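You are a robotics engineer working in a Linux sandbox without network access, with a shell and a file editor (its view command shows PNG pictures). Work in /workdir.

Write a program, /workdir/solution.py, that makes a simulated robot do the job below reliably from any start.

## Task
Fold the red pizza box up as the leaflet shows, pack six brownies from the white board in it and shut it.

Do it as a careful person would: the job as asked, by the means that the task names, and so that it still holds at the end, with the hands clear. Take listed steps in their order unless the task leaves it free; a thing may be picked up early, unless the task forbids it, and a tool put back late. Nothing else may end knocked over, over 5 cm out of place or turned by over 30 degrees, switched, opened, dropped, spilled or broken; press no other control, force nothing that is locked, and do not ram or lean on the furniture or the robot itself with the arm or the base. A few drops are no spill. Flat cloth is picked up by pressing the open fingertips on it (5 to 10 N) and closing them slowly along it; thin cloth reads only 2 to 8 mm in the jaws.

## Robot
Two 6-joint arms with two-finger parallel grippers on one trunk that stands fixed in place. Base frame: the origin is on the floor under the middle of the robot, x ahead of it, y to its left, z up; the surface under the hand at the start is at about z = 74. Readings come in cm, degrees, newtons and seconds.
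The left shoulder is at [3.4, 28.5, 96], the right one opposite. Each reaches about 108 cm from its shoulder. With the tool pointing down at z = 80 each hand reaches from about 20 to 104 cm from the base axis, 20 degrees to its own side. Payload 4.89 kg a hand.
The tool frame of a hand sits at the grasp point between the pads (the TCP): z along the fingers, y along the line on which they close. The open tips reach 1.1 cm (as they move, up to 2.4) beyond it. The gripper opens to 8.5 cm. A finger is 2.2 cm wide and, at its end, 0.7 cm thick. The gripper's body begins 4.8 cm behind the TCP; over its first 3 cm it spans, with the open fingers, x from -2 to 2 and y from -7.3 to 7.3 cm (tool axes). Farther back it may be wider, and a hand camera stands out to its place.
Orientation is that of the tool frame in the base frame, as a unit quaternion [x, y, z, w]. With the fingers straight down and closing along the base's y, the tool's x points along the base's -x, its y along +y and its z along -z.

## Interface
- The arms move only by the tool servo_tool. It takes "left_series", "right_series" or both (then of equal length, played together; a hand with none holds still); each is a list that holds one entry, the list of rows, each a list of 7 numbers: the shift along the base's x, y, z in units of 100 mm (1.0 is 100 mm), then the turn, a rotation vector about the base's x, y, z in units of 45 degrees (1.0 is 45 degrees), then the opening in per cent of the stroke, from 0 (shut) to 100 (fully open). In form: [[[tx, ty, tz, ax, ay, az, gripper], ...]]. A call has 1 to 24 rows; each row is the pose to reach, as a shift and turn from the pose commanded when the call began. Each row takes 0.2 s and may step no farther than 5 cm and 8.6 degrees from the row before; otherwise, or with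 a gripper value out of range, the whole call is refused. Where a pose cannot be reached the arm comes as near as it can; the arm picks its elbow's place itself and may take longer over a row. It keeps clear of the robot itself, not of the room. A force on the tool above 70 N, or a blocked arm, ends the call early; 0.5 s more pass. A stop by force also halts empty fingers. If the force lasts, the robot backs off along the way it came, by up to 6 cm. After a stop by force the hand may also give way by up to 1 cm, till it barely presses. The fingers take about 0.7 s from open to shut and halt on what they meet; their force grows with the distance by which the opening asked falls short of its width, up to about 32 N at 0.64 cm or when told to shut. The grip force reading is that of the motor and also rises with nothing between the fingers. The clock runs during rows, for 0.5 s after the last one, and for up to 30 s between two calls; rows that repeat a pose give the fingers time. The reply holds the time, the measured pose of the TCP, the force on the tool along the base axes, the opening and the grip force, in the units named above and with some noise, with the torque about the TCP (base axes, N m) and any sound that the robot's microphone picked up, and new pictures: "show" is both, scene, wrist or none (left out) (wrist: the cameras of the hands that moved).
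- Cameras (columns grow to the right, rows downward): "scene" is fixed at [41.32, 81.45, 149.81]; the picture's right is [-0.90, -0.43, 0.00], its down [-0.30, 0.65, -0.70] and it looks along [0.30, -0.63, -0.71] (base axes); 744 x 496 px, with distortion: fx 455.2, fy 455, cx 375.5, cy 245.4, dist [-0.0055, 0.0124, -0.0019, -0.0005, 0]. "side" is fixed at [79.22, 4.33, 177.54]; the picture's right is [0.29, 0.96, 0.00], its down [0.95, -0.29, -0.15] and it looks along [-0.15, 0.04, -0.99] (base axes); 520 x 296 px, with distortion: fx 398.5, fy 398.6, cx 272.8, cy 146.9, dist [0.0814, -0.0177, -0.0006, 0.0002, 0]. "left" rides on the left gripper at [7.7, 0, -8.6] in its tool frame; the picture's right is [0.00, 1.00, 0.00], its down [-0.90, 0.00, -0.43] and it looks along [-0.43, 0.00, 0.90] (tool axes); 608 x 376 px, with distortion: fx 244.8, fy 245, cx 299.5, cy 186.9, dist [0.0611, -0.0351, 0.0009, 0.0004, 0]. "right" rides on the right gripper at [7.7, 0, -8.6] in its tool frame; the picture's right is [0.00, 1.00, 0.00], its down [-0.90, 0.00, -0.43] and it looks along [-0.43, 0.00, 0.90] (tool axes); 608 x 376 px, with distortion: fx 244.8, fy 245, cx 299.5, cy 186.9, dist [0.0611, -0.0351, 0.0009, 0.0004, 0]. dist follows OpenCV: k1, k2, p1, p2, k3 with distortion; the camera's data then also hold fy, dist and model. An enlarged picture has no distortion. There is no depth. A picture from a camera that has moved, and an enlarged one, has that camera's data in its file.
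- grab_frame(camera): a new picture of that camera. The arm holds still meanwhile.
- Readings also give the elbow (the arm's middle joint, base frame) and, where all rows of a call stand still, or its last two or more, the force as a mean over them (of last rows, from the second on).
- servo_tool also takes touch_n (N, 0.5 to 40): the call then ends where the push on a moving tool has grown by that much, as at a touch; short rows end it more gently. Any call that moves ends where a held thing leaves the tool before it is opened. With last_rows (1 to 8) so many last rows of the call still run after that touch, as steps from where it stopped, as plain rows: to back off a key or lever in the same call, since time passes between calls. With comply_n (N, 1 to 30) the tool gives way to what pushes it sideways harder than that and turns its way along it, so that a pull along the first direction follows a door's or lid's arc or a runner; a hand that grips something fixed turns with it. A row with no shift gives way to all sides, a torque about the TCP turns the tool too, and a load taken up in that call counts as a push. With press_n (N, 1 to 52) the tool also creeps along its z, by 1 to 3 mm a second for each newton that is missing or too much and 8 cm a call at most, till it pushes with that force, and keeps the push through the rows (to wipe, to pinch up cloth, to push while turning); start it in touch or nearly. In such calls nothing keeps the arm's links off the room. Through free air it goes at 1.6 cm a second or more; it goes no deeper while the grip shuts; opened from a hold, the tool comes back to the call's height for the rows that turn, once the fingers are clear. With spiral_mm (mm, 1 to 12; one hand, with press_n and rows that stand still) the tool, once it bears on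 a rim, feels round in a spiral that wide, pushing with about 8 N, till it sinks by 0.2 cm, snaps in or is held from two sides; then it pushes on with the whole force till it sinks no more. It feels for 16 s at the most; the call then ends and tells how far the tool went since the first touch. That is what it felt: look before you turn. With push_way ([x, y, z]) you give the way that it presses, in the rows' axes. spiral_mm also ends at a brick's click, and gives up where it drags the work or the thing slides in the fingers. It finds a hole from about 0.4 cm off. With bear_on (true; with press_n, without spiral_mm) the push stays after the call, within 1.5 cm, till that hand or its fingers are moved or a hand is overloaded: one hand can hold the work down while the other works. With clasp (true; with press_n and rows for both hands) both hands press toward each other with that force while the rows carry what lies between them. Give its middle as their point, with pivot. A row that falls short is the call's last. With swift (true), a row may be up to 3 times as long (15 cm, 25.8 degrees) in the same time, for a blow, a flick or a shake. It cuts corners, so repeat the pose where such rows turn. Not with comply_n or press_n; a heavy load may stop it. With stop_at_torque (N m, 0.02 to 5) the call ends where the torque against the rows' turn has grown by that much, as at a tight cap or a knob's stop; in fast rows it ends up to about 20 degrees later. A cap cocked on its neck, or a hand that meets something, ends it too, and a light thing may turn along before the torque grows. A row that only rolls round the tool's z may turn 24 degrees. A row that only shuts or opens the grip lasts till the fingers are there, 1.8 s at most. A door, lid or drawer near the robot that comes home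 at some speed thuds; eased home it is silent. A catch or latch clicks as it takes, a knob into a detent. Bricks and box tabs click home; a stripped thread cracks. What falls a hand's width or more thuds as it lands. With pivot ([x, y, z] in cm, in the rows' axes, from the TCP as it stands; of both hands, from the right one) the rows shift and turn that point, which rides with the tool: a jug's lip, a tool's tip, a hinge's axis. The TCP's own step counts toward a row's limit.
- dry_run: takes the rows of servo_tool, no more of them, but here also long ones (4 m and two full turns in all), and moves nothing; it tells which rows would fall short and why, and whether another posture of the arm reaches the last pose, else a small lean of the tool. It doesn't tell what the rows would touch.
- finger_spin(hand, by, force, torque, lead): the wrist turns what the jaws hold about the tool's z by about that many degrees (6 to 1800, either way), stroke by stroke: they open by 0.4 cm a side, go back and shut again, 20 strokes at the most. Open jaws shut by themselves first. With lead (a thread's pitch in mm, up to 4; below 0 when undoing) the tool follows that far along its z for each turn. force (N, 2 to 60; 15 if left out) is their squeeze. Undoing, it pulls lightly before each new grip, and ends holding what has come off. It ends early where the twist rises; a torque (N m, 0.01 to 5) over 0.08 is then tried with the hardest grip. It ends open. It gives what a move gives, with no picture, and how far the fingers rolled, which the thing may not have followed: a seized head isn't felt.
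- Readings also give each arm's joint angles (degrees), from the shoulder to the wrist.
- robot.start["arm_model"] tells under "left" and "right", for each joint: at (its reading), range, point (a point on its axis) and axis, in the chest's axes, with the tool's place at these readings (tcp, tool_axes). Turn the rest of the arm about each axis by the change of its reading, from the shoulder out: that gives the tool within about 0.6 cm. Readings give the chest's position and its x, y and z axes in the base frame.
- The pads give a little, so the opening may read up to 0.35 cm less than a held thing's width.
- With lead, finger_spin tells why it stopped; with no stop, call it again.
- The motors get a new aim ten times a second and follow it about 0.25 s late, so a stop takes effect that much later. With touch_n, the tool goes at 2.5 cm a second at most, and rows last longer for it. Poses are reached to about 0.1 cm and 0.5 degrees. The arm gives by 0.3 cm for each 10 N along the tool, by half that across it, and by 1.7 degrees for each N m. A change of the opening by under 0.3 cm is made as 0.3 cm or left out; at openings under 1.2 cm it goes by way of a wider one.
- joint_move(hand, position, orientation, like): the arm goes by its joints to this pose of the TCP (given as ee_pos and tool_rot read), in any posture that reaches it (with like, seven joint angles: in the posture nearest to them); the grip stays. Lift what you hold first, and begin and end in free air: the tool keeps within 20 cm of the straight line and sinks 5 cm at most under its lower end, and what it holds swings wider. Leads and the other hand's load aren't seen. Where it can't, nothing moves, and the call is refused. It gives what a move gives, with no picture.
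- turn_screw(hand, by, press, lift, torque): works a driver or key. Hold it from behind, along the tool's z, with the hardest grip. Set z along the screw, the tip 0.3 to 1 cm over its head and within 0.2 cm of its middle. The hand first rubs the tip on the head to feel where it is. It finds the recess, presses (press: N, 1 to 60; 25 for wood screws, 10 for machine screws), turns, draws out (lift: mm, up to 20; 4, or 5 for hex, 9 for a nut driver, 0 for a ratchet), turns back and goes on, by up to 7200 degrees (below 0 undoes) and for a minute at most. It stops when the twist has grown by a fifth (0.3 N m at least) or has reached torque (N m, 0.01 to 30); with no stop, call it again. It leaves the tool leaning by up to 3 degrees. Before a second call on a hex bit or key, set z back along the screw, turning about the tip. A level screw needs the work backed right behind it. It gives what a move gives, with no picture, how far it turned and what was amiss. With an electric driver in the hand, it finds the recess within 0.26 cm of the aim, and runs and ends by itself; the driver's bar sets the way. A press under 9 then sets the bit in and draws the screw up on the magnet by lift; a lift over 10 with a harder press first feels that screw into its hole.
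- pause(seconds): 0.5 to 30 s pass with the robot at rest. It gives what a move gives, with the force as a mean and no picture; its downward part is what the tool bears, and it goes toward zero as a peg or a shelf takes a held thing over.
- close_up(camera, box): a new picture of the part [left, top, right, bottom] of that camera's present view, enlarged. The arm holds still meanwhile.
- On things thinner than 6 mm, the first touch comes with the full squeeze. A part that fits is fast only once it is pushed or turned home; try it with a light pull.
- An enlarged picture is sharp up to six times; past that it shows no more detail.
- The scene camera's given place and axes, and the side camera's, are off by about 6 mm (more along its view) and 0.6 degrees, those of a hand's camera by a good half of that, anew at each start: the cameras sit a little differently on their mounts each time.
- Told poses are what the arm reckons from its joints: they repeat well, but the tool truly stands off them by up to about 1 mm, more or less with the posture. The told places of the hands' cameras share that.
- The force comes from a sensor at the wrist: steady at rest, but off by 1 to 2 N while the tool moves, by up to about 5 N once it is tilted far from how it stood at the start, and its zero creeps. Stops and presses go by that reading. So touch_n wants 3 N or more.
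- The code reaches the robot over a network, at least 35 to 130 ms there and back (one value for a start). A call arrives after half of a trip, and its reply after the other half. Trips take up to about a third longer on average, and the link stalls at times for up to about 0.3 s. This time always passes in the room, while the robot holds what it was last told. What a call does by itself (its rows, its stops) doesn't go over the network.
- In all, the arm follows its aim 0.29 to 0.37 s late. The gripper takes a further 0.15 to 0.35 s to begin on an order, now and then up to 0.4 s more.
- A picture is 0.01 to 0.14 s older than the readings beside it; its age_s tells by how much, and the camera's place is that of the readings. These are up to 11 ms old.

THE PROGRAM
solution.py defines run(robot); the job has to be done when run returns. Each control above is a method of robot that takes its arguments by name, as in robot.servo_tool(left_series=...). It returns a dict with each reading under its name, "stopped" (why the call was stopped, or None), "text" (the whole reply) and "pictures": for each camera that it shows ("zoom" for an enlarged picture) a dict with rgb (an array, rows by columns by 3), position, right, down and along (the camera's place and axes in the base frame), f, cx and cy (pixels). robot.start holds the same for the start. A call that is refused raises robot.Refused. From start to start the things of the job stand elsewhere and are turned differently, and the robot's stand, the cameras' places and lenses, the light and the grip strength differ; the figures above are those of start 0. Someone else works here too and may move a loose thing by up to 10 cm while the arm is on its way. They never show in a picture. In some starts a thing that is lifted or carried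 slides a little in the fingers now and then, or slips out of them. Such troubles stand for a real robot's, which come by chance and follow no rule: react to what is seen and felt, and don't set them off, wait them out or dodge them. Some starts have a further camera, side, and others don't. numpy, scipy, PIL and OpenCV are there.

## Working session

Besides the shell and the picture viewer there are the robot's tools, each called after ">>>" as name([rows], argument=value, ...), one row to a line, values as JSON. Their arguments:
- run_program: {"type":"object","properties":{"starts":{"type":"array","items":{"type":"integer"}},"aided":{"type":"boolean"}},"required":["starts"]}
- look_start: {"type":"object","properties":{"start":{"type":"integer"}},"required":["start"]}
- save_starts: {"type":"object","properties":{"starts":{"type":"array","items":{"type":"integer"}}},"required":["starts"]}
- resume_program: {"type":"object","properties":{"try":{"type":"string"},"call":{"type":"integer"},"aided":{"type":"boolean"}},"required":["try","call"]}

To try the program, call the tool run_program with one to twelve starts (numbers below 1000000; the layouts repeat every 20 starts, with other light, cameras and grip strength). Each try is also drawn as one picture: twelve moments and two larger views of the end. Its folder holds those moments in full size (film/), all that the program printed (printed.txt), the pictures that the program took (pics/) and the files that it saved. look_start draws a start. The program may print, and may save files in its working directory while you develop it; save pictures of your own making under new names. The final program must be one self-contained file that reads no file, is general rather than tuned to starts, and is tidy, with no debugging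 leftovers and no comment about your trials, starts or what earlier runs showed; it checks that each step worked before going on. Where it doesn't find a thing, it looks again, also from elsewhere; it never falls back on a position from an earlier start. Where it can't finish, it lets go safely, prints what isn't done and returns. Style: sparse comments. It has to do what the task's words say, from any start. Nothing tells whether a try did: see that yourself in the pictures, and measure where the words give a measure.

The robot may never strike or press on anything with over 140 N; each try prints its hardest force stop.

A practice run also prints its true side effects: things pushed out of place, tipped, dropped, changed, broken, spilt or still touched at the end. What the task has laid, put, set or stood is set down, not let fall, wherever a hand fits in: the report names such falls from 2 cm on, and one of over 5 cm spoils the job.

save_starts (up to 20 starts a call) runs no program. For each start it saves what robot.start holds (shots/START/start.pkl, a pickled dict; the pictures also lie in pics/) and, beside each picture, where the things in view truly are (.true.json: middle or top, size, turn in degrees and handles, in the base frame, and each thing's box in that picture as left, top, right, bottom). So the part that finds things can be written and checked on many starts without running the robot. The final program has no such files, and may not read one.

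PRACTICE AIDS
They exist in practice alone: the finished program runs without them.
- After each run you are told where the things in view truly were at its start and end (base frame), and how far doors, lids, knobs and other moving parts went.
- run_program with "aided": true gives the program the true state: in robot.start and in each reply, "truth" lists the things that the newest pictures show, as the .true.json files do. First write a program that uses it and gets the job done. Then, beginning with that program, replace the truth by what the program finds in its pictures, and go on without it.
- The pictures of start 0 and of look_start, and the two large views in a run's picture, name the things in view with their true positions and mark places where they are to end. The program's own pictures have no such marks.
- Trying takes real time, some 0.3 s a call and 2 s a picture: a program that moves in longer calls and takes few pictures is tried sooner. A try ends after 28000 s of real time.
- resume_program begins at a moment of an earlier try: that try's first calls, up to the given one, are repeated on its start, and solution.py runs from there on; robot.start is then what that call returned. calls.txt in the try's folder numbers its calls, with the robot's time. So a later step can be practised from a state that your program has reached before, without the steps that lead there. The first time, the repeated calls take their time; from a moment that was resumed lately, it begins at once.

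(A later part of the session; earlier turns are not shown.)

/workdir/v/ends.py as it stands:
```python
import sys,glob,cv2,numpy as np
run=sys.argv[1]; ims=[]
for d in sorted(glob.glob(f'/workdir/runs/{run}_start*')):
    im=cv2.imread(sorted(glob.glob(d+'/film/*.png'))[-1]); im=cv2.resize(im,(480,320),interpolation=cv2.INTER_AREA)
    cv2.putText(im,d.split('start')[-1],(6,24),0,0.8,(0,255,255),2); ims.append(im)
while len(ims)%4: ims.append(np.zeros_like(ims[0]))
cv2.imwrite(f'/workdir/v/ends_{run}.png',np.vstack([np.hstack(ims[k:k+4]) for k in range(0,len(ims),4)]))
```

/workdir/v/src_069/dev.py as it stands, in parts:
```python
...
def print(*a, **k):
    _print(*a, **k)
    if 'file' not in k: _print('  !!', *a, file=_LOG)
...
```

View /workdir/v/ends_069.png

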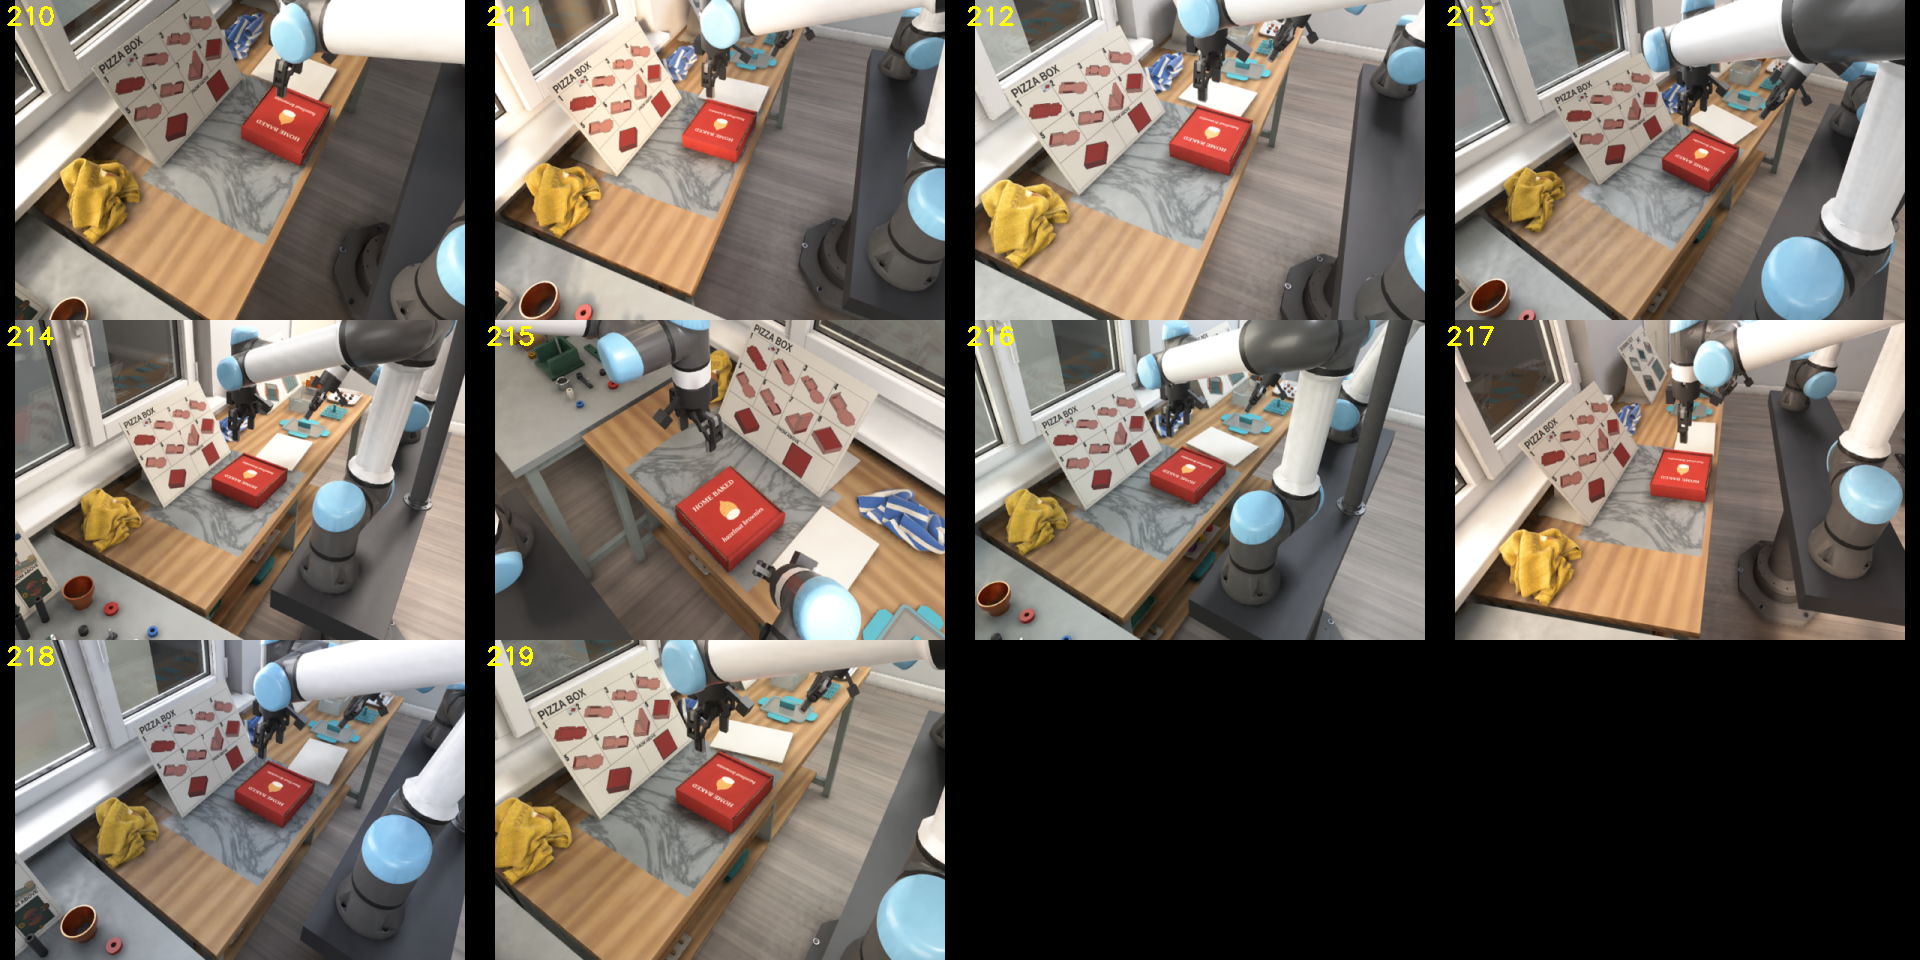

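>>> run_program(starts=[220,221,222,223,224,225,226,227,228,229])

```text
start 220: the program ran to its end; ended at 634 s after 380 calls; force stops 1, the hardest at 70 N; side effects: none; picture: runs/070_start220/film.png
truly, at the start (base frame, cm): red pizza box middle [67.1, 21.3, 74.1], turned -17.0 degrees; brownie middle [74.1, -17.9, 76.2], turned 95.0 degrees; red pizza box inside top [67.2, 21.5, 74.3], turned -17.0 degrees; brownie middle [66.2, -19.2, 76.2], turned 105.0 degrees; brownie middle [72.7, -10.0, 76.2], turned 103.0 degrees; brownie middle [58.3, -20.6, 76.2], turned 94.0 degrees; brownie middle [64.8, -11.4, 76.2], turned 102.0 degrees; brownie middle [56.9, -12.7, 76.2], turned 97.0 degrees; red pizza box left side middle [55.6, 24.9, 74.1], turned to 0.0 degrees (shut 90.0, open 0.0); red pizza box left back ear middle [59.3, 36.8, 74.1], turned to 0.0 degrees (shut 90.0, open 0.0); red pizza box back wall middle [70.8, 33.4, 74.2], turned to 0.3 degrees (shut 90.0, open 0.0); red pizza box left front ear middle [51.9, 12.7, 74.2], turned to 0.0 degrees (shut 90.0, open 0.0); red pizza box front wall middle [63.5, 9.3, 74.2], turned to 0.0 degrees (shut 90.0, open 0.0); red pizza box wall top middle [62.7, 6.7, 74.2], turned to -0.0 degrees (shut 90.0, open 0.0); red pizza box right side middle [78.7, 17.8, 74.1], turned to -0.0 degrees (shut 90.0, open 0.0); red pizza box inner wall middle [61.9, 4.1, 74.2], turned to -0.0 degrees (shut 90.0, open 0.0)
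truly, at the end (base frame, cm): red pizza box middle [62.8, 9.3, 74.1], turned -2.0 degrees; brownie middle [68.4, 13.5, 75.5], turned 88.0 degrees; red pizza box inside top [62.8, 9.5, 74.3], turned -2.0 degrees; brownie middle [57.8, 13.8, 75.5], turned 88.0 degrees; brownie middle [63.1, 13.6, 75.5], turned 88.0 degrees; brownie middle [68.2, 6.6, 75.5], turned 88.0 degrees; brownie middle [57.4, 6.9, 75.5], turned 88.0 degrees; brownie middle [62.8, 6.8, 75.5], turned 88.0 degrees; red pizza box lid middle [62.8, 9.8, 78.6], turned to 91.6 degrees (shut 90.0, open 0.0); red pizza box back wall middle [63.1, 19.4, 76.6], turned to 90.5 degrees (shut 90.0, open 0.0); red pizza box left back ear middle [56.1, 19.3, 76.6], turned to 91.0 degrees (shut 90.0, open 0.0); red pizza box left front ear middle [55.7, -0.3, 76.6], turned to 89.6 degrees (shut 90.0, open 0.0); red pizza box wall top middle [62.4, -0.5, 78.9], turned to 92.5 degrees (shut 90.0, open 0.0); white board middle [65.5, -15.3, 74.5], turned -80.0 degrees; red pizza box right back ear middle [70.1, 18.8, 76.6], turned to 91.2 degrees (shut 90.0, open 0.0); red pizza box left lid wing middle [53.5, 9.8, 76.7], turned to 87.8 degrees (shut 90.0, open 0.0)
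truly, parts that move: red pizza box left side turns from 90 (shut) to 0 (open) degrees: 0 at the start, 0 to 132.9 on the way, 89.4 at the end; red pizza box left back ear turns from 90 (shut) to 0 (open) degrees: 0 at the start, 0 to 160 on the way, 91 at the end; red pizza box back wall turns from 90 (shut) to 0 (open) degrees: 0.3 at the start, -0.2 to 90.5 on the way, 90.5 at the end; red pizza box left front ear turns from 90 (shut) to 0 (open) degrees: 0 at the start, -0.2 to 138.2 on the way, 89.6 at the end; red pizza box front wall turns from 90 (shut) to 0 (open) degrees: 0 at the start, -0.1 to 92 on the way, 89.4 at the end; red pizza box wall top turns from 90 (shut) to 0 (open) degrees: -0 at the start, -0.7 to 94.5 on the way, 92.5 at the end; red pizza box right side turns from 90 (shut) to 0 (open) degrees: -0 at the start, -0 to 131.6 on the way, 89.4 at the end; red pizza box inner wall turns from 90 (shut) to 0 (open) degrees: -0 at the start, -0 to 124.7 on the way, 86.6 at the end
near wall: stopped in row 7 (right hand): the force on the tool passed its limit at 70 N (the readings are from after the stop); the commanded pose is now the measured one
flap: the edge slipped off the finger
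The box is folded, packed with six brownies and shut.

start 221: the program ran to its end; ended at 564 s after 353 calls; force stops 0; side effects: none; picture: runs/070_start221/film.png
truly, at the start (base frame, cm): red pizza box middle [56.5, 30.4, 74.1], turned -3.0 degrees; brownie middle [69.3, -5.4, 76.2], turned 85.0 degrees; red pizza box inside top [56.5, 30.6, 74.3], turned -3.0 degrees; brownie middle [53.5, -3.2, 76.2], turned 80.0 degrees; brownie middle [52.4, -11.1, 76.2], turned 77.0 degrees; brownie middle [68.2, -13.3, 76.2], turned 78.0 degrees; brownie middle [60.3, -12.2, 76.2], turned 87.0 degrees; brownie middle [61.4, -4.3, 76.2], turned 84.0 degrees; skinning box left clip middle [67.3, -32.5, 74.6], turned to 0.0 degrees (shut 0.0, open 90.0); skinning box front clip middle [57.0, -25.1, 74.6], turned to 0.0 degrees (shut 0.0, open 90.0); tea towel middle [85.5, -17.1, 76.0], its own corners [[86.9, -31.7, 74.1], [91.7, -18.0, 74.1], [80.2, -5.9, 74.1], [80.5, -16.1, 76.4]], 21% lying open; white board middle [60.9, -8.3, 74.5], turned -98.0 degrees; red pizza box back wall middle [57.2, 43.0, 74.1], turned to -0.0 degrees (shut 90.0, open 0.0); red pizza box right side middle [68.6, 29.7, 74.1], turned to 0.0 degrees (shut 90.0, open 0.0); skinning box lid middle [57.0, -32.5, 75.7], turned -180.0 degrees; red pizza box left side middle [44.5, 31.1, 74.1], turned to 0.0 degrees (shut 90.0, open 0.0)
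truly, at the end (base frame, cm): red pizza box middle [53.4, 15.9, 74.1], turned 0.0 degrees; brownie middle [58.9, 20.3, 75.5], turned 90.0 degrees; red pizza box inside top [53.4, 16.1, 74.3], turned 0.0 degrees; brownie middle [48.2, 20.4, 75.5], turned 90.0 degrees; brownie middle [53.5, 20.3, 75.5], turned 90.0 degrees; brownie middle [58.7, 13.2, 75.5], turned 90.0 degrees; brownie middle [48.2, 13.3, 75.5], turned 90.0 degrees; brownie middle [53.6, 13.3, 75.5], turned 90.0 degrees; red pizza box lid middle [53.4, 16.4, 78.6], turned to 91.6 degrees (shut 90.0, open 0.0); red pizza box back wall middle [53.4, 26.1, 76.6], turned to 90.5 degrees (shut 90.0, open 0.0); red pizza box left back ear middle [46.5, 25.7, 76.6], turned to 90.9 degrees (shut 90.0, open 0.0); red pizza box left front ear middle [46.7, 6.1, 76.6], turned to 89.6 degrees (shut 90.0, open 0.0); red pizza box wall top middle [53.4, 6.1, 78.9], turned to 92.4 degrees (shut 90.0, open 0.0); red pizza box left lid wing middle [44.2, 16.2, 76.7], turned to 87.8 degrees (shut 90.0, open 0.0); red pizza box right back ear middle [60.4, 25.7, 76.6], turned to 90.4 degrees (shut 90.0, open 0.0); red pizza box left side middle [43.8, 16.0, 76.6], turned to 89.4 degrees (shut 90.0, open 0.0)
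truly, parts that move: skinning box left clip turns from 0 (shut) to 90 (open) degrees: 0 at the start, 0 to 0 on the way, 0 at the end; skinning box front clip turns from 0 (shut) to 90 (open) degrees: 0 at the start, 0 to 0 on the way, 0 at the end; red pizza box back wall turns from 90 (shut) to 0 (open) degrees: -0 at the start, -0.2 to 90.5 on the way, 90.5 at the end; red pizza box right side turns from 90 (shut) to 0 (open) degrees: 0 at the start, 0 to 130.3 on the way, 89.4 at the end; red pizza box left side turns from 90 (shut) to 0 (open) degrees: 0 at the start, 0 to 131.4 on the way, 89.4 at the end; red pizza box front wall turns from 90 (shut) to 0 (open) degrees: -0 at the start, -0 to 90.6 on the way, 89.4 at the end; red pizza box left front ear turns from 90 (shut) to 0 (open) degrees: -0 at the start, -0 to 138.3 on the way, 89.6 at the end; skinning box right clip turns from 0 (shut) to 90 (open) degrees: 0 at the start, 0 to 0 on the way, 0 at the end
The box is folded, packed with six brownies and shut.

start 222: the program ran to its end; ended at 568 s after 347 calls; force stops 0; side effects: none; picture: runs/070_start222/film.png
truly, at the start (base frame, cm): red pizza box middle [52.2, 15.9, 74.1], turned 0.0 degrees; brownie middle [44.0, -25.3, 76.2], turned -82.0 degrees; red pizza box inside top [52.2, 16.0, 74.3], turned 0.0 degrees; brownie middle [51.3, -16.6, 76.2], turned -80.0 degrees; brownie middle [43.3, -17.3, 76.2], turned -89.0 degrees; brownie middle [52.0, -24.6, 76.2], turned -83.0 degrees; brownie middle [59.9, -23.8, 76.2], turned -87.0 degrees; brownie middle [59.2, -15.9, 76.2], turned -90.0 degrees; skinning box left clip middle [62.4, -47.5, 74.6], turned to 0.0 degrees (shut 0.0, open 90.0); tea towel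 middle [80.5, -32.1, 76.0], its own corners [[81.9, -46.7, 74.1], [86.7, -33.0, 74.1], [75.2, -20.9, 74.1], [75.5, -31.1, 76.4]], 21% lying open; skinning box front clip middle [52.0, -40.1, 74.6], turned to 0.0 degrees (shut 0.0, open 90.0); red pizza box front wall middle [52.2, 3.3, 74.1], turned to -0.0 degrees (shut 90.0, open 0.0); red pizza box right side middle [64.3, 15.9, 74.1], turned to 0.0 degrees (shut 90.0, open 0.0); red pizza box wall top middle [52.2, 0.5, 74.1], turned to -0.0 degrees (shut 90.0, open 0.0); skinning box lid middle [52.0, -47.5, 75.7], turned -180.0 degrees; red pizza box right front ear middle [64.3, 3.1, 74.1], turned to -0.0 degrees (shut 90.0, open 0.0)
truly, at the end (base frame, cm): red pizza box middle [48.0, 3.1, 74.1], turned -2.0 degrees; brownie middle [53.6, 7.2, 75.5], turned -93.0 degrees; red pizza box inside top [48.0, 3.3, 74.3], turned -2.0 degrees; brownie middle [42.9, 7.7, 75.5], turned -92.0 degrees; brownie middle [48.1, 7.5, 75.5], turned -92.0 degrees; brownie middle [53.4, 0.2, 75.5], turned -93.0 degrees; brownie middle [42.6, 0.7, 75.5], turned -92.0 degrees; brownie middle [48.0, 0.5, 75.5], turned -92.0 degrees; red pizza box lid middle [48.0, 3.6, 78.6], turned to 91.7 degrees (shut 90.0, open 0.0); red pizza box back wall middle [48.4, 13.3, 76.6], turned to 90.5 degrees (shut 90.0, open 0.0); red pizza box left back ear middle [41.4, 13.2, 76.6], turned to 90.3 degrees (shut 90.0, open 0.0); red pizza box left front ear middle [40.9, -6.4, 76.6], turned to 89.6 degrees (shut 90.0, open 0.0); red pizza box wall top middle [47.6, -6.7, 78.9], turned to 92.5 degrees (shut 90.0, open 0.0); white board middle [51.6, -20.6, 74.5], turned 95.0 degrees; red pizza box left lid wing middle [38.7, 3.7, 76.7],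 turned to 87.8 degrees (shut 90.0, open 0.0); red pizza box left side middle [38.3, 3.5, 76.6], turned to 89.4 degrees (shut 90.0, open 0.0)
truly, parts that move: skinning box left clip turns from 0 (shut) to 90 (open) degrees: 0 at the start, 0 to 0 on the way, 0 at the end; skinning box front clip turns from 0 (shut) to 90 (open) degrees: 0 at the start, 0 to 0 on the way, 0 at the end; red pizza box front wall turns from 90 (shut) to 0 (open) degrees: -0 at the start, -0.1 to 91.5 on the way, 89.4 at the end; red pizza box right side turns from 90 (shut) to 0 (open) degrees: 0 at the start, 0 to 130.2 on the way, 89.4 at the end; red pizza box wall top turns from 90 (shut) to 0 (open) degrees: -0 at the start, -1.9 to 94.5 on the way, 92.5 at the end; red pizza box right front ear turns from 90 (shut) to 0 (open) degrees: -0 at the start, -0 to 135.4 on the way, 89.6 at the end; red pizza box left back ear turns from 90 (shut) to 0 (open) degrees: 0 at the start, 0 to 158.5 on the way, 90.3 at the end; red pizza box back wall turns from 90 (shut) to 0 (open) degrees: -0 at the start, -0.2 to 90.5 on the way, 90.5 at the end
The box is folded, packed with six brownies and shut.

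start 223: the program ran to its end; ended at 581 s after 348 calls; force stops 0; side effects: none; picture: runs/070_start223/film.png
truly, at the start (base frame, cm): red pizza box middle [60.9, 14.8, 74.1], turned -2.0 degrees; brownie middle [47.8, -22.4, 76.2], turned 88.0 degrees; red pizza box inside top [60.9, 15.0, 74.3], turned -2.0 degrees; brownie middle [55.8, -21.9, 76.2], turned 98.0 degrees; brownie middle [63.8, -21.5, 76.2], turned 89.0 degrees; brownie middle [47.3, -14.4, 76.2], turned 91.0 degrees; brownie middle [55.3, -13.9, 76.2], turned 95.0 degrees; brownie middle [63.3, -13.5, 76.2], turned 96.0 degrees; red pizza box front wall middle [60.5, 2.2, 74.1], turned to -0.0 degrees (shut 90.0, open 0.0); red pizza box left front ear middle [48.4, 2.5, 74.1], turned to -0.0 degrees (shut 90.0, open 0.0); red pizza box wall top middle [60.4, -0.5, 74.1], turned to -0.0 degrees (shut 90.0, open 0.0); red pizza box left side middle [48.8, 15.2, 74.1], turned to 0.0 degrees (shut 90.0, open 0.0); red pizza box inner wall middle [60.3, -3.2, 74.1], turned to 0.0 degrees (shut 90.0, open 0.0); red pizza box right front ear middle [72.5, 1.7, 74.1], turned to -0.0 degrees (shut 90.0, open 0.0); skinning box front clip middle [57.0, -35.1, 74.6], turned to 0.0 degrees (shut 0.0, open 90.0); red pizza box right side middle [72.9, 14.4, 74.1], turned to 0.0 degrees (shut 90.0, open 0.0)
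truly, at the end (base frame, cm): red pizza box middle [52.7, 5.8, 74.1], turned -1.0 degrees; brownie middle [58.4, 10.0, 75.5], turned 89.0 degrees; red pizza box inside top [52.7, 6.0, 74.3], turned -1.0 degrees; brownie middle [47.5, 10.2, 75.5], turned 89.0 degrees; brownie middle [52.8, 10.1, 75.5], turned 90.0 degrees; brownie middle [58.2, 3.0, 75.5], turned 89.0 degrees; brownie middle [47.4, 3.2, 75.5], turned 89.0 degrees; brownie middle [52.7, 3.1, 75.5], turned 89.0 degrees; red pizza box lid middle [52.7, 6.3, 78.6], turned to 91.6 degrees (shut 90.0, open 0.0); red pizza box back wall middle [52.9, 16.0, 76.6], turned to 90.5 degrees (shut 90.0, open 0.0); red pizza box left back ear middle [45.9, 15.8, 76.6], turned to 90.3 degrees (shut 90.0, open 0.0); red pizza box left front ear middle [45.8, -3.9, 76.6], turned to 89.6 degrees (shut 90.0, open 0.0); red pizza box wall top middle [52.5, -4.0, 78.9], turned to 92.6 degrees (shut 90.0, open 0.0); white board middle [55.6, -17.9, 74.5], turned -87.0 degrees; red pizza box right back ear middle [59.9, 15.5, 76.6], turned to 90.8 degrees (shut 90.0, open 0.0); red pizza box left lid wing middle [43.4, 6.2, 76.7], turned to 87.8 degrees (shut 90.0, open 0.0)
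truly, parts that move: red pizza box front wall turns from 90 (shut) to 0 (open) degrees: -0 at the start, -0 to 91.5 on the way, 89.4 at the end; red pizza box left front ear turns from 90 (shut) to 0 (open) degrees: -0 at the start, -0 to 135.8 on the way, 89.6 at the end; red pizza box wall top turns from 90 (shut) to 0 (open) degrees: -0 at the start, -0.7 to 94.6 on the way, 92.6 at the end; red pizza box left side turns from 90 (shut) to 0 (open) degrees: 0 at the start, 0 to 132 on the way, 89.5 at the end; red pizza box inner wall turns from 90 (shut) to 0 (open) degrees: 0 at the start, 0 to 124.5 on the way, 86.5 at the end; red pizza box right front ear turns from 90 (shut) to 0 (open) degrees: -0 at the start, -0 to 139.5 on the way, 89.6 at the end; skinning box front clip turns from 0 (shut) to 90 (open) degrees: 0 at the start, 0 to 0 on the way, 0 at the end; red pizza box right side turns from 90 (shut) to 0 (open) degrees: 0 at the start, 0 to 130.2 on the way, 89.5 at the end
The box is folded, packed with six brownies and shut.

start 224: the program ran to its end; ended at 601 s after 359 calls; force stops 0; side effects: none; picture: runs/070_start224/film.png
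truly, at the start (base frame, cm): red pizza box middle [68.6, 15.7, 74.1], turned 7.0 degrees; brownie middle [71.5, -24.5, 76.2], turned 86.0 degrees; red pizza box inside top [68.5, 15.9, 74.3], turned 7.0 degrees; brownie middle [64.7, -15.4, 76.2], turned 79.0 degrees; brownie middle [63.5, -23.3, 76.2], turned 76.0 degrees; brownie middle [80.5, -17.8, 76.2], turned 84.0 degrees; brownie middle [72.6, -16.6, 76.2], turned 83.0 degrees; brownie middle [79.4, -25.7, 76.2], turned 77.0 degrees; red pizza box left side middle [56.6, 14.2, 74.1], turned to 0.0 degrees (shut 90.0, open 0.0); red pizza box left front ear middle [58.2, 1.6, 74.1], turned to -0.0 degrees (shut 90.0, open 0.0); skinning box front clip middle [67.0, -35.1, 74.6], turned to 0.0 degrees (shut 0.0, open 90.0); skinning box right clip middle [56.7, -42.5, 74.6], turned to 0.0 degrees (shut 0.0, open 90.0); red pizza box left back ear middle [55.0, 26.6, 74.1], turned to 0.0 degrees (shut 90.0, open 0.0); white board middle [72.0, -20.6, 74.5], turned -99.0 degrees; skinning box lid middle [67.0, -42.5, 75.7], turned -180.0 degrees; red pizza box front wall middle [70.2, 3.3, 74.1], turned to -0.0 degrees (shut 90.0, open 0.0)
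truly, at the end (base frame, cm): red pizza box middle [62.9, 4.8, 74.1], turned -1.0 degrees; brownie middle [68.4, 8.8, 75.5], turned 89.0 degrees; red pizza box inside top [62.9, 4.9, 74.3], turned -1.0 degrees; brownie middle [57.7, 9.0, 75.5], turned 89.0 degrees; brownie middle [63.0, 8.9, 75.5], turned 89.0 degrees; brownie middle [68.3, 1.8, 75.5], turned 89.0 degrees; brownie middle [57.6, 2.0, 75.5], turned 90.0 degrees; brownie middle [62.8, 1.9, 75.5], turned 89.0 degrees; red pizza box lid middle [62.9, 5.2, 78.6], turned to 91.7 degrees (shut 90.0, open 0.0); red pizza box back wall middle [63.0, 14.9, 76.6], turned to 90.5 degrees (shut 90.0, open 0.0); red pizza box left back ear middle [56.1, 14.7, 76.6], turned to 90.6 degrees (shut 90.0, open 0.0); red pizza box left front ear middle [56.0, -5.0, 76.6], turned to 89.6 degrees (shut 90.0, open 0.0); red pizza box wall top middle [62.7, -5.1, 78.9], turned to 92.6 degrees (shut 90.0, open 0.0); red pizza box right back ear middle [70.0, 14.4, 76.6], turned to 91.0 degrees (shut 90.0, open 0.0); red pizza box left lid wing middle [53.6, 5.1, 76.7], turned to 87.8 degrees (shut 90.0, open 0.0); red pizza box left side middle [53.2, 4.9, 76.6], turned to 89.5 degrees (shut 90.0, open 0.0)
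truly, parts that move: red pizza box left side turns from 90 (shut) to 0 (open) degrees: 0 at the start, 0 to 131.9 on the way, 89.5 at the end; red pizza box left front ear turns from 90 (shut) to 0 (open) degrees: -0 at the start, -0 to 137 on the way, 89.6 at the end; skinning box front clip turns from 0 (shut) to 90 (open) degrees: 0 at the start, 0 to 0 on the way, 0 at the end; skinning box right clip turns from 0 (shut) to 90 (open) degrees: 0 at the start, 0 to 0 on the way, 0 at the end; red pizza box left back ear turns from 90 (shut) to 0 (open) degrees: 0 at the start, 0 to 158.9 on the way, 90.6 at the end; red pizza box front wall turns from 90 (shut) to 0 (open) degrees: -0 at the start, -0 to 91.9 on the way, 89.4 at the end; red pizza box left lid wing turns from 90 (shut) to 0 (open) degrees: 0 at the start, 0 to 112.2 on the way, 87.8 at the end; red pizza box back wall turns from 90 (shut) to 0 (open) degrees: -0 at the start, -0.3 to 90.5 on the way, 90.5 at the end
The box is folded, packed with six brownies and shut.

start 225: the program ran to its end; ended at 574 s after 345 calls; force stops 1, the hardest at 70 N; side effects: none; picture: runs/070_start225/film.png
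truly, at the start (base frame, cm): red pizza box middle [61.2, 13.6, 74.1], turned 0.0 degrees; brownie middle [68.6, -29.0, 76.2], turned -106.0 degrees; red pizza box inside top [61.2, 13.8, 74.3], turned 0.0 degrees; brownie middle [60.9, -26.5, 76.2], turned -105.0 degrees; brownie middle [76.2, -31.4, 76.2], turned -110.0 degrees; brownie middle [78.6, -23.8, 76.2], turned -113.0 degrees; brownie middle [71.0, -21.4, 76.2], turned -103.0 degrees; brownie middle [63.4, -18.9, 76.2], turned -112.0 degrees; skinning box right clip middle [56.7, -47.5, 74.6], turned to 0.0 degrees (shut 0.0, open 90.0); skinning box front clip middle [67.0, -40.1, 74.6], turned to 0.0 degrees (shut 0.0, open 90.0); skinning box lid middle [67.0, -47.5, 75.7], turned -180.0 degrees; white board middle [69.8, -25.2, 74.5], turned 72.0 degrees; skinning box back clip middle [67.0, -54.9, 74.6], turned to 0.0 degrees (shut 0.0, open 90.0); red pizza box left side middle [49.1, 13.6, 74.1], turned to -0.0 degrees (shut 90.0, open 0.0); skinning box left clip middle [77.3, -47.5, 74.6], turned to 0.0 degrees (shut 0.0, open 90.0); red pizza box left front ear middle [49.1, 0.9, 74.1], turned to -0.0 degrees (shut 90.0, open 0.0)
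truly, at the end (base frame, cm): red pizza box middle [62.6, 1.6, 74.1], turned -5.0 degrees; brownie middle [68.3, 5.4, 75.5], turned -94.0 degrees; red pizza box inside top [62.6, 1.8, 74.3], turned -5.0 degrees; brownie middle [57.6, 6.4, 75.5], turned -95.0 degrees; brownie middle [63.0, 5.9, 75.5], turned -95.0 degrees; brownie middle [67.9, -1.5, 75.5], turned -95.0 degrees; brownie middle [57.2, -0.6, 75.5], turned -95.0 degrees; brownie middle [62.5, -1.1, 75.5], turned -95.0 degrees; red pizza box lid middle [62.6, 2.1, 78.6], turned to 91.6 degrees (shut 90.0, open 0.0); red pizza box back wall middle [63.4, 11.7, 76.6], turned to 90.5 degrees (shut 90.0, open 0.0); red pizza box left back ear middle [56.4, 11.9, 76.6], turned to 90.8 degrees (shut 90.0, open 0.0); red pizza box left front ear middle [55.1, -7.7, 76.6], turned to 89.6 degrees (shut 90.0, open 0.0); red pizza box wall top middle [61.8, -8.2, 78.9], turned to 92.4 degrees (shut 90.0, open 0.0); red pizza box right back ear middle [70.3, 10.8, 76.6], turned to 90.9 degrees (shut 90.0, open 0.0); red pizza box left lid wing middle [53.4, 2.6, 76.7], turned to 87.8 degrees (shut 90.0, open 0.0); red pizza box left side middle [53.0, 2.4, 76.6], turned to 89.4 degrees (shut 90.0, open 0.0)
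truly, parts that move: skinning box right clip turns from 0 (shut) to 90 (open) degrees: 0 at the start, 0 to 0 on the way, 0 at the end; skinning box front clip turns from 0 (shut) to 90 (open) degrees: 0 at the start, 0 to 0 on the way, 0 at the end; skinning box back clip turns from 0 (shut) to 90 (open) degrees: 0 at the start, 0 to 0 on the way, 0 at the end; red pizza box left side turns from 90 (shut) to 0 (open) degrees: -0 at the start, -0.1 to 132.4 on the way, 89.4 at the end; skinning box left clip turns from 0 (shut) to 90 (open) degrees: 0 at the start, 0 to 0 on the way, 0 at the end; red pizza box left front ear turns from 90 (shut) to 0 (open) degrees: -0 at the start, -0.2 to 138.7 on the way, 89.6 at the end; red pizza box left back ear turns from 90 (shut) to 0 (open) degrees: 0 at the start, 0 to 159.4 on the way, 90.8 at the end; red pizza box front wall turns from 90 (shut) to 0 (open) degrees: -0 at the start, -0 to 91.5 on the way, 89.4 at the end
near wall: stopped in row 8 (right hand): the force on the tool passed its limit at 70 N (the readings are from after the stop); the commanded pose is now the measured one
The box is folded, packed with six brownies and shut.

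start 226: the program ran to its end; ended at 588 s after 344 calls; force stops 0; side effects: none; picture: runs/070_start226/film.png
truly, at the start (base frame, cm): red pizza box middle [57.2, 18.0, 74.1], turned 2.0 degrees; brownie middle [55.9, -10.4, 76.2], turned 173.0 degrees; red pizza box inside top [57.2, 18.2, 74.3], turned 2.0 degrees; brownie middle [47.9, -10.0, 76.2], turned -180.0 degrees; brownie middle [47.5, -18.0, 76.2], turned 179.0 degrees; brownie middle [55.1, -26.4, 76.2], turned 172.0 degrees; brownie middle [55.5, -18.4, 76.2], turned -178.0 degrees; brownie middle [47.1, -26.0, 76.2], turned 175.0 degrees; skinning box left clip middle [67.3, -42.5, 74.6], turned to 0.0 degrees (shut 0.0, open 90.0); skinning box front clip middle [57.0, -35.1, 74.6], turned to 0.0 degrees (shut 0.0, open 90.0); skinning box lid middle [57.0, -42.5, 75.7], turned -180.0 degrees; skinning box back clip middle [57.0, -49.8, 74.6], turned to 0.0 degrees (shut 0.0, open 90.0); red pizza box right side middle [69.2, 18.5, 74.1], turned to 0.0 degrees (shut 90.0, open 0.0); red pizza box back wall middle [56.7, 30.6, 74.1], turned to -0.0 degrees (shut 90.0, open 0.0); leaflet middle [85.1, 12.2, 87.3], turned -95.0 degrees; red pizza box front wall middle [57.7, 5.4, 74.1], turned to -0.0 degrees (shut 90.0, open 0.0)
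truly, at the end (base frame, cm): red pizza box middle [52.5, 9.2, 74.1], turned -3.0 degrees; brownie middle [58.2, 13.0, 75.5], turned 176.0 degrees; red pizza box inside top [52.5, 9.4, 74.3], turned -3.0 degrees; brownie middle [47.5, 13.7, 75.5], turned 176.0 degrees; brownie middle [53.0, 13.4, 75.5], turned 177.0 degrees; brownie middle [57.8, 6.1, 75.5], turned 176.0 degrees; brownie middle [47.2, 6.7, 75.5], turned 176.0 degrees; brownie middle [52.5, 6.4, 75.5], turned 176.0 degrees; red pizza box lid middle [52.6, 9.6, 78.6], turned to 91.6 degrees (shut 90.0, open 0.0); white board middle [51.5, -18.2, 74.5], turned -3.0 degrees; red pizza box back wall middle [53.1, 19.3, 76.6], turned to 90.5 degrees (shut 90.0, open 0.0); red pizza box left back ear middle [46.1, 19.4, 76.6], turned to 90.6 degrees (shut 90.0, open 0.0); red pizza box left front ear middle [45.2, -0.2, 76.6], turned to 89.6 degrees (shut 90.0, open 0.0); red pizza box wall top middle [52.0, -0.6, 78.9], turned to 92.5 degrees (shut 90.0, open 0.0); red pizza box left lid wing middle [43.3, 9.9, 76.7], turned to 87.8 degrees (shut 90.0, open 0.0); red pizza box front wall middle [51.9, -1.0, 76.6], turned to 89.4 degrees (shut 90.0, open 0.0)
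truly, parts that move: skinning box left clip turns from 0 (shut) to 90 (open) degrees: 0 at the start, 0 to 0 on the way, 0 at the end; skinning box front clip turns from 0 (shut) to 90 (open) degrees: 0 at the start, 0 to 0 on the way, 0 at the end; skinning box back clip turns from 0 (shut) to 90 (open) degrees: 0 at the start, 0 to 0 on the way, 0 at the end; red pizza box right side turns from 90 (shut) to 0 (open) degrees: 0 at the start, 0 to 131.3 on the way, 89.5 at the end; red pizza box back wall turns from 90 (shut) to 0 (open) degrees: -0 at the start, -0.2 to 90.5 on the way, 90.5 at the end; red pizza box front wall turns from 90 (shut) to 0 (open) degrees: -0 at the start, -0 to 91.8 on the way, 89.4 at the end; red pizza box left back ear turns from 90 (shut) to 0 (open) degrees: 0 at the start, 0 to 158.6 on the way, 90.6 at the end; red pizza box left side turns from 90 (shut) to 0 (open) degrees: 0 at the start, 0 to 132.1 on the way, 89.4 at the end
The box is folded, packed with six brownies and shut.

start 227: the program ran to its end; ended at 588 s after 346 calls; force stops 0; side effects: none; picture: runs/070_start227/film.png
truly, at the start (base frame, cm): red pizza box middle [56.3, 21.9, 74.1], turned 31.0 degrees; brownie middle [61.0, -23.2, 76.2], turned 89.0 degrees; red pizza box inside top [56.2, 22.1, 74.3], turned 31.0 degrees; brownie middle [68.9, -24.1, 76.2], turned 80.0 degrees; brownie middle [53.9, -14.4, 76.2], turned 82.0 degrees; brownie middle [61.8, -15.3, 76.2], turned 86.0 degrees; brownie middle [53.0, -22.4, 76.2], turned 79.0 degrees; brownie middle [69.8, -16.1, 76.2], turned 87.0 degrees; red pizza box right side middle [66.7, 28.1, 74.1], turned to 0.0 degrees (shut 90.0, open 0.0); red pizza box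 front wall middle [62.7, 11.1, 74.1], turned to -0.0 degrees (shut 90.0, open 0.0); red pizza box right front ear middle [73.1, 17.1, 74.1], turned to -0.0 degrees (shut 90.0, open 0.0); red pizza box wall top middle [64.1, 8.8, 74.1], turned to -0.0 degrees (shut 90.0, open 0.0); leaflet middle [85.2, 17.6, 87.3], turned -88.0 degrees; red pizza box back wall middle [49.9, 32.8, 74.1], turned to -0.0 degrees (shut 90.0, open 0.0); red pizza box inner wall middle [65.4, 6.4, 74.1], turned to 0.0 degrees (shut 90.0, open 0.0); white board middle [61.4, -19.3, 74.5], turned -96.0 degrees
truly, at the end (base frame, cm): red pizza box middle [52.4, 5.7, 74.1], turned -1.0 degrees; brownie middle [58.0, 9.9, 75.5], turned 89.0 degrees; red pizza box inside top [52.4, 5.9, 74.3], turned -1.0 degrees; brownie middle [47.2, 10.2, 75.5], turned 89.0 degrees; brownie middle [52.6, 10.1, 75.5], turned 89.0 degrees; brownie middle [57.9, 3.0, 75.5], turned 89.0 degrees; brownie middle [47.3, 3.2, 75.5], turned 88.0 degrees; brownie middle [52.5, 3.1, 75.5], turned 89.0 degrees; red pizza box lid middle [52.4, 6.2, 78.6], turned to 91.6 degrees (shut 90.0, open 0.0); red pizza box back wall middle [52.6, 15.8, 76.6], turned to 90.5 degrees (shut 90.0, open 0.0); red pizza box left back ear middle [45.7, 15.7, 76.6], turned to 90.3 degrees (shut 90.0, open 0.0); red pizza box left front ear middle [45.5, -4.0, 76.6], turned to 89.6 degrees (shut 90.0, open 0.0); red pizza box wall top middle [52.2, -4.1, 78.9], turned to 92.4 degrees (shut 90.0, open 0.0); red pizza box right back ear middle [59.6, 15.3, 76.6], turned to 92.0 degrees (shut 90.0, open 0.0); red pizza box front wall middle [52.2, -4.5, 76.6], turned to 89.4 degrees (shut 90.0, open 0.0); red pizza box left lid wing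 middle [43.2, 6.1, 76.7], turned to 87.8 degrees (shut 90.0, open 0.0)
truly, parts that move: red pizza box right side turns from 90 (shut) to 0 (open) degrees: 0 at the start, 0 to 130.6 on the way, 89.4 at the end; red pizza box front wall turns from 90 (shut) to 0 (open) degrees: -0 at the start, -0.1 to 92.2 on the way, 89.4 at the end; red pizza box right front ear turns from 90 (shut) to 0 (open) degrees: -0 at the start, -0 to 139.4 on the way, 89.6 at the end; red pizza box wall top turns from 90 (shut) to 0 (open) degrees: -0 at the start, -2 to 94.6 on the way, 92.4 at the end; red pizza box back wall turns from 90 (shut) to 0 (open) degrees: -0 at the start, -0.2 to 90.5 on the way, 90.5 at the end; red pizza box inner wall turns from 90 (shut) to 0 (open) degrees: 0 at the start, 0 to 123.8 on the way, 86.7 at the end; skinning box front clip turns from 0 (shut) to 90 (open) degrees: 0 at the start, 0 to 0 on the way, 0 at the end; red pizza box left back ear turns from 90 (shut) to 0 (open) degrees: 0 at the start, 0 to 157.7 on the way, 90.3 at the end
The box is folded, packed with six brownies and shut.

start 228: the program ran to its end; ended at 582 s after 350 calls; force stops 0; side effects: none; picture: runs/070_start228/film.png
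truly, at the start (base frame, cm): red pizza box middle [53.1, 24.5, 74.1], turned 7.0 degrees; brownie middle [45.6, -5.9, 76.2], turned 78.0 degrees; red pizza box inside top [53.1, 24.7, 74.3], turned 7.0 degrees; brownie middle [60.0, -16.7, 76.2], turned 76.0 degrees; brownie middle [52.1, -15.2, 76.2], turned 85.0 degrees; brownie middle [44.2, -13.8, 76.2], turned 75.0 degrees; brownie middle [61.4, -8.8, 76.2], turned 83.0 degrees; brownie middle [53.5, -7.4, 76.2], turned 82.0 degrees; red pizza box right back ear middle [63.5, 38.5, 74.1], turned to 0.0 degrees (shut 90.0, open 0.0); red pizza box right side middle [65.1, 26.1, 74.1], turned to 0.0 degrees (shut 90.0, open 0.0); red pizza box back wall middle [51.5, 37.0, 74.1], turned to -0.0 degrees (shut 90.0, open 0.0); skinning box front clip middle [52.0, -30.1, 74.6], turned to 0.0 degrees (shut 0.0, open 90.0); leaflet middle [79.5, 18.9, 87.3], turned -93.0 degrees; skinning box lid middle [52.0, -37.5, 75.7], turned -180.0 degrees; red pizza box right lid wing middle [60.9, 50.7, 74.1], turned to 0.0 degrees (shut 90.0, open 0.0); skinning box left clip middle [62.3, -37.5, 74.6], turned to 0.0 degrees (shut 0.0, open 90.0)
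truly, at the end (base frame, cm): red pizza box middle [47.8, 13.8, 74.1], turned -2.0 degrees; brownie middle [53.4, 18.0, 75.5], turned 88.0 degrees; red pizza box inside top [47.8, 13.9, 74.3], turned -2.0 degrees; brownie middle [42.6, 18.3, 75.5], turned 89.0 degrees; brownie middle [47.9, 18.1, 75.5], turned 89.0 degrees; brownie middle [53.3, 11.0, 75.5], turned 88.0 degrees; brownie middle [42.4, 11.3, 75.5], turned 88.0 degrees; brownie middle [47.8, 11.1, 75.5], turned 88.0 degrees; red pizza box lid middle [47.8, 14.2, 78.6], turned to 91.6 degrees (shut 90.0, open 0.0); red pizza box back wall middle [48.0, 23.9, 76.6], turned to 90.5 degrees (shut 90.0, open 0.0); red pizza box left back ear middle [41.0, 23.7, 76.6], turned to 90.9 degrees (shut 90.0, open 0.0); red pizza box left front ear middle [40.7, 4.1, 76.6], turned to 89.6 degrees (shut 90.0, open 0.0); red pizza box wall top middle [47.5, 3.9, 78.9], turned to 92.4 degrees (shut 90.0, open 0.0); red pizza box right back ear middle [55.0, 23.3, 76.6], turned to 91.1 degrees (shut 90.0, open 0.0); red pizza box left lid wing middle [38.5, 14.2, 76.7], turned to 87.8 degrees (shut 90.0, open 0.0); red pizza box left side middle [38.1, 14.0, 76.6], turned to 89.4 degrees (shut 90.0, open 0.0)
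truly, parts that move: red pizza box right back ear turns from 90 (shut) to 0 (open) degrees: 0 at the start, 0 to 160.2 on the way, 91.1 at the end; red pizza box right side turns from 90 (shut) to 0 (open) degrees: 0 at the start, 0 to 131 on the way, 89.4 at the end; red pizza box back wall turns from 90 (shut) to 0 (open) degrees: -0 at the start, -0.5 to 90.5 on the way, 90.5 at the end; skinning box front clip turns from 0 (shut) to 90 (open) degrees: 0 at the start, 0 to 0 on the way, 0 at the end; red pizza box right lid wing turns from 90 (shut) to 0 (open) degrees: 0 at the start, 0 to 111.3 on the way, 87.8 at the end; skinning box left clip turns from 0 (shut) to 90 (open) degrees: 0 at the start, 0 to 0 on the way, 0 at the end; red pizza box left side turns from 90 (shut) to 0 (open) degrees: 0 at the start, 0 to 132.5 on the way, 89.4 at the end; red pizza box left back ear turns from 90 (shut) to 0 (open) degrees: 0 at the start, 0 to 159.5 on the way, 90.9 at the end
The box is folded, packed with six brownies and shut.

start 229: the program ran to its end; ended at 576 s after 351 calls; force stops 0; side effects: none; picture: runs/070_start229/film.png
truly, at the start (base frame, cm): red pizza box middle [50.7, 15.6, 74.1], turned -11.0 degrees; brownie middle [56.4, -17.0, 76.2], turned 83.0 degrees; red pizza box inside top [50.8, 15.8, 74.3], turned -11.0 degrees; brownie middle [64.3, -18.3, 76.2], turned 84.0 degrees; brownie middle [47.2, -23.6, 76.2], turned 76.0 degrees; brownie middle [48.5, -15.7, 76.2], turned 79.0 degrees; brownie middle [63.0, -26.2, 76.2], turned 77.0 degrees; brownie middle [55.1, -24.9, 76.2], turned 86.0 degrees; skinning box front clip middle [52.0, -35.1, 74.6], turned to 0.0 degrees (shut 0.0, open 90.0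); red pizza box right side middle [62.6, 13.3, 74.1], turned to 0.0 degrees (shut 90.0, open 0.0); red pizza box front wall middle [48.3, 3.3, 74.1], turned to -0.0 degrees (shut 90.0, open 0.0); skinning box lid middle [52.0, -42.5, 75.7], turned -180.0 degrees; red pizza box right front ear middle [60.1, 0.8, 74.1], turned to -0.0 degrees (shut 90.0, open 0.0); red pizza box wall top middle [47.8, 0.6, 74.1], turned to -0.0 degrees (shut 90.0, open 0.0); skinning box left clip middle [62.3, -42.5, 74.6], turned to 0.0 degrees (shut 0.0, open 90.0); red pizza box inner wall middle [47.3, -2.1, 74.1], turned to 0.0 degrees (shut 90.0, open 0.0)
truly, at the end (base frame, cm): red pizza box middle [48.0, 4.2, 74.1], turned -1.0 degrees; brownie middle [53.5, 8.2, 75.5], turned 89.0 degrees; red pizza box inside top [48.1, 4.3, 74.3], turned -1.0 degrees; brownie middle [42.9, 8.5, 75.5], turned 89.0 degrees; brownie middle [48.1, 8.4, 75.5], turned 89.0 degrees; brownie middle [53.6, 1.2, 75.5], turned 89.0 degrees; brownie middle [42.8, 1.5, 75.5], turned 89.0 degrees; brownie middle [48.0, 1.5, 75.5], turned 89.0 degrees; red pizza box lid middle [48.1, 4.6, 78.6], turned to 91.6 degrees (shut 90.0, open 0.0); red pizza box back wall middle [48.2, 14.3, 76.6], turned to 90.5 degrees (shut 90.0, open 0.0); red pizza box left back ear middle [41.3, 14.1, 76.6], turned to 90.2 degrees (shut 90.0, open 0.0); red pizza box left front ear middle [41.1, -5.5, 76.6], turned to 89.6 degrees (shut 90.0, open 0.0); red pizza box wall top middle [47.9, -5.7, 78.9], turned to 92.5 degrees (shut 90.0, open 0.0); red pizza box right back ear middle [55.2, 13.8, 76.6], turned to 90.6 degrees (shut 90.0, open 0.0); red pizza box left lid wing middle [38.8, 4.5, 76.7], turned to 87.8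 degrees (shut 90.0, open 0.0); red pizza box left side middle [38.4, 4.3, 76.6], turned to 89.4 degrees (shut 90.0, open 0.0)
truly, parts that move: skinning box front clip turns from 0 (shut) to 90 (open) degrees: 0 at the start, 0 to 0 on the way, 0 at the end; red pizza box right side turns from 90 (shut) to 0 (open) degrees: 0 at the start, 0 to 131 on the way, 89.4 at the end; red pizza box front wall turns from 90 (shut) to 0 (open) degrees: -0 at the start, -0 to 90.6 on the way, 89.4 at the end; red pizza box right front ear turns from 90 (shut) to 0 (open) degrees: -0 at the start, -0 to 135 on the way, 89.6 at the end; red pizza box wall top turns from 90 (shut) to 0 (open) degrees: -0 at the start, -1.8 to 95 on the way, 92.5 at the end; skinning box left clip turns from 0 (shut) to 90 (open) degrees: 0 at the start, 0 to 0 on the way, 0 at the end; red pizza box inner wall turns from 90 (shut) to 0 (open) degrees: 0 at the start, 0 to 123.9 on the way, 86.6 at the end; skinning box right clip turns from 0 (shut) to 90 (open) degrees: 0 at the start, 0 to 0 on the way, 0 at the end
The box is folded, packed with six brownies and shut.
```

```bash
cd /workdir && python3 v/ends.py 070; cmp solution.py v/solution_069.py && cmp solution.py runs/070_start229/solution.py && echo same; grep -n "#" solution.py; python3 - <<'EOF'
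import ast
t=ast.parse(open('/workdir/solution.py').read())
print([ast.unparse(n) for n in t.body if isinstance(n,(ast.Import,ast.ImportFrom))])
EOF
for d in runs/069_* runs/070_*; do echo $(basename $d) $(grep -c . $d/calls.txt) $(grep -c grab_frame $d/calls.txt); done; sed -n 1,5p runs/070_start221/calls.txt; grep -h -v -E "s (servo_tool|grab_frame|pause)$" runs/069_*/calls.txt runs/070_*/calls.txt | cut -c1-150 | sed -E 's/^[0-9]+ [0-9.]+ s //' | sort | uniq -c | sort -rn | head
```

```text
same
13:PAD = 0.68          # thickness of a finger's end
127:                # empty fingers that slide off the card are reported like this too
471:        # from in front of the edge, the table's frame shows too
477:Brownie = namedtuple('Brownie', 'score foot yaw face')  # the face that is up: top, side or bottom
478:TINTS = np.array([(0.58, 0.58, 0.58), (0.7, 0, -0.7), (1.5, -3, 1.5)])  # the last tells crust from wood and card
492:    spot, crust = np.maximum(yellower, 0.4 * brighter), np.median(ring, 0)  # in glare a nut is white
513:    patchy = np.nan_to_num(unlike[k, :, :10]).mean()  # as round the nut of one that lies on its side
552:FINGER = np.array([(0, 0), (0, 0.65), (0.42, 0.65), (0.67, 1.1), (0.67, 3.7)])  # its back: out and up from the tip
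557:GATE = 0.0, -14.5  # where a brownie waits before it crosses the front wall
560:Spot = namedtuple('Spot', 'hand u v height yaw')  # where a hand looks from, in the box's frame
594:    # Looking
690:    # Holding and shifting the box
717:        # pressing down, the arm stretches away from its shoulder; drawing it in a little undoes that
774:    # Folding
802:        # only a finger that rubs on the table catches the thin edge
865:        arms.move('left', finger(length + 0.9, 0.65, min(lean, 0)), step=2)  # upright, the knuckles take least room
993:        else:  # curled over already, so it has to be rolled farther to hold the front wall up
1005:        # sinking while it closes, the inner finger rolls the wall on instead of jamming it
1017:        for attempt in range(8):  # the tabs click a little short of home, so go on while the wall sinks
1068:    # The lid
1179:    # Packing
1227:        offsets = [6, 9.5, 2.5]  # with the camera about above it, no wall hides it and its level does not matter
1361:            # one that fell into the box is taken up again and set down properly
['import itertools', 'import re', 'from collections import namedtuple', 'import cv2', 'import numpy as np', 'from scipy.spatial.transform import Rotation']
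069_start210 349 87
069_start211 346 84
069_start212 352 87
069_start213 359 85
069_start214 346 84
069_start215 347 84
069_start216 348 84
069_start217 347 84
069_start218 347 84
069_start219 346 84
070_start220 380 87
070_start221 353 87
070_start222 347 84
070_start223 348 84
070_start224 359 91
070_start225 345 82
070_start226 344 84
070_start227 346 84
070_start228 350 85
070_start229 351 86
1 1.7 s servo_tool
2 3.8 s servo_tool
3 3.8 s grab_frame
4 3.9 s grab_frame
5 7.1 s servo_tool
```

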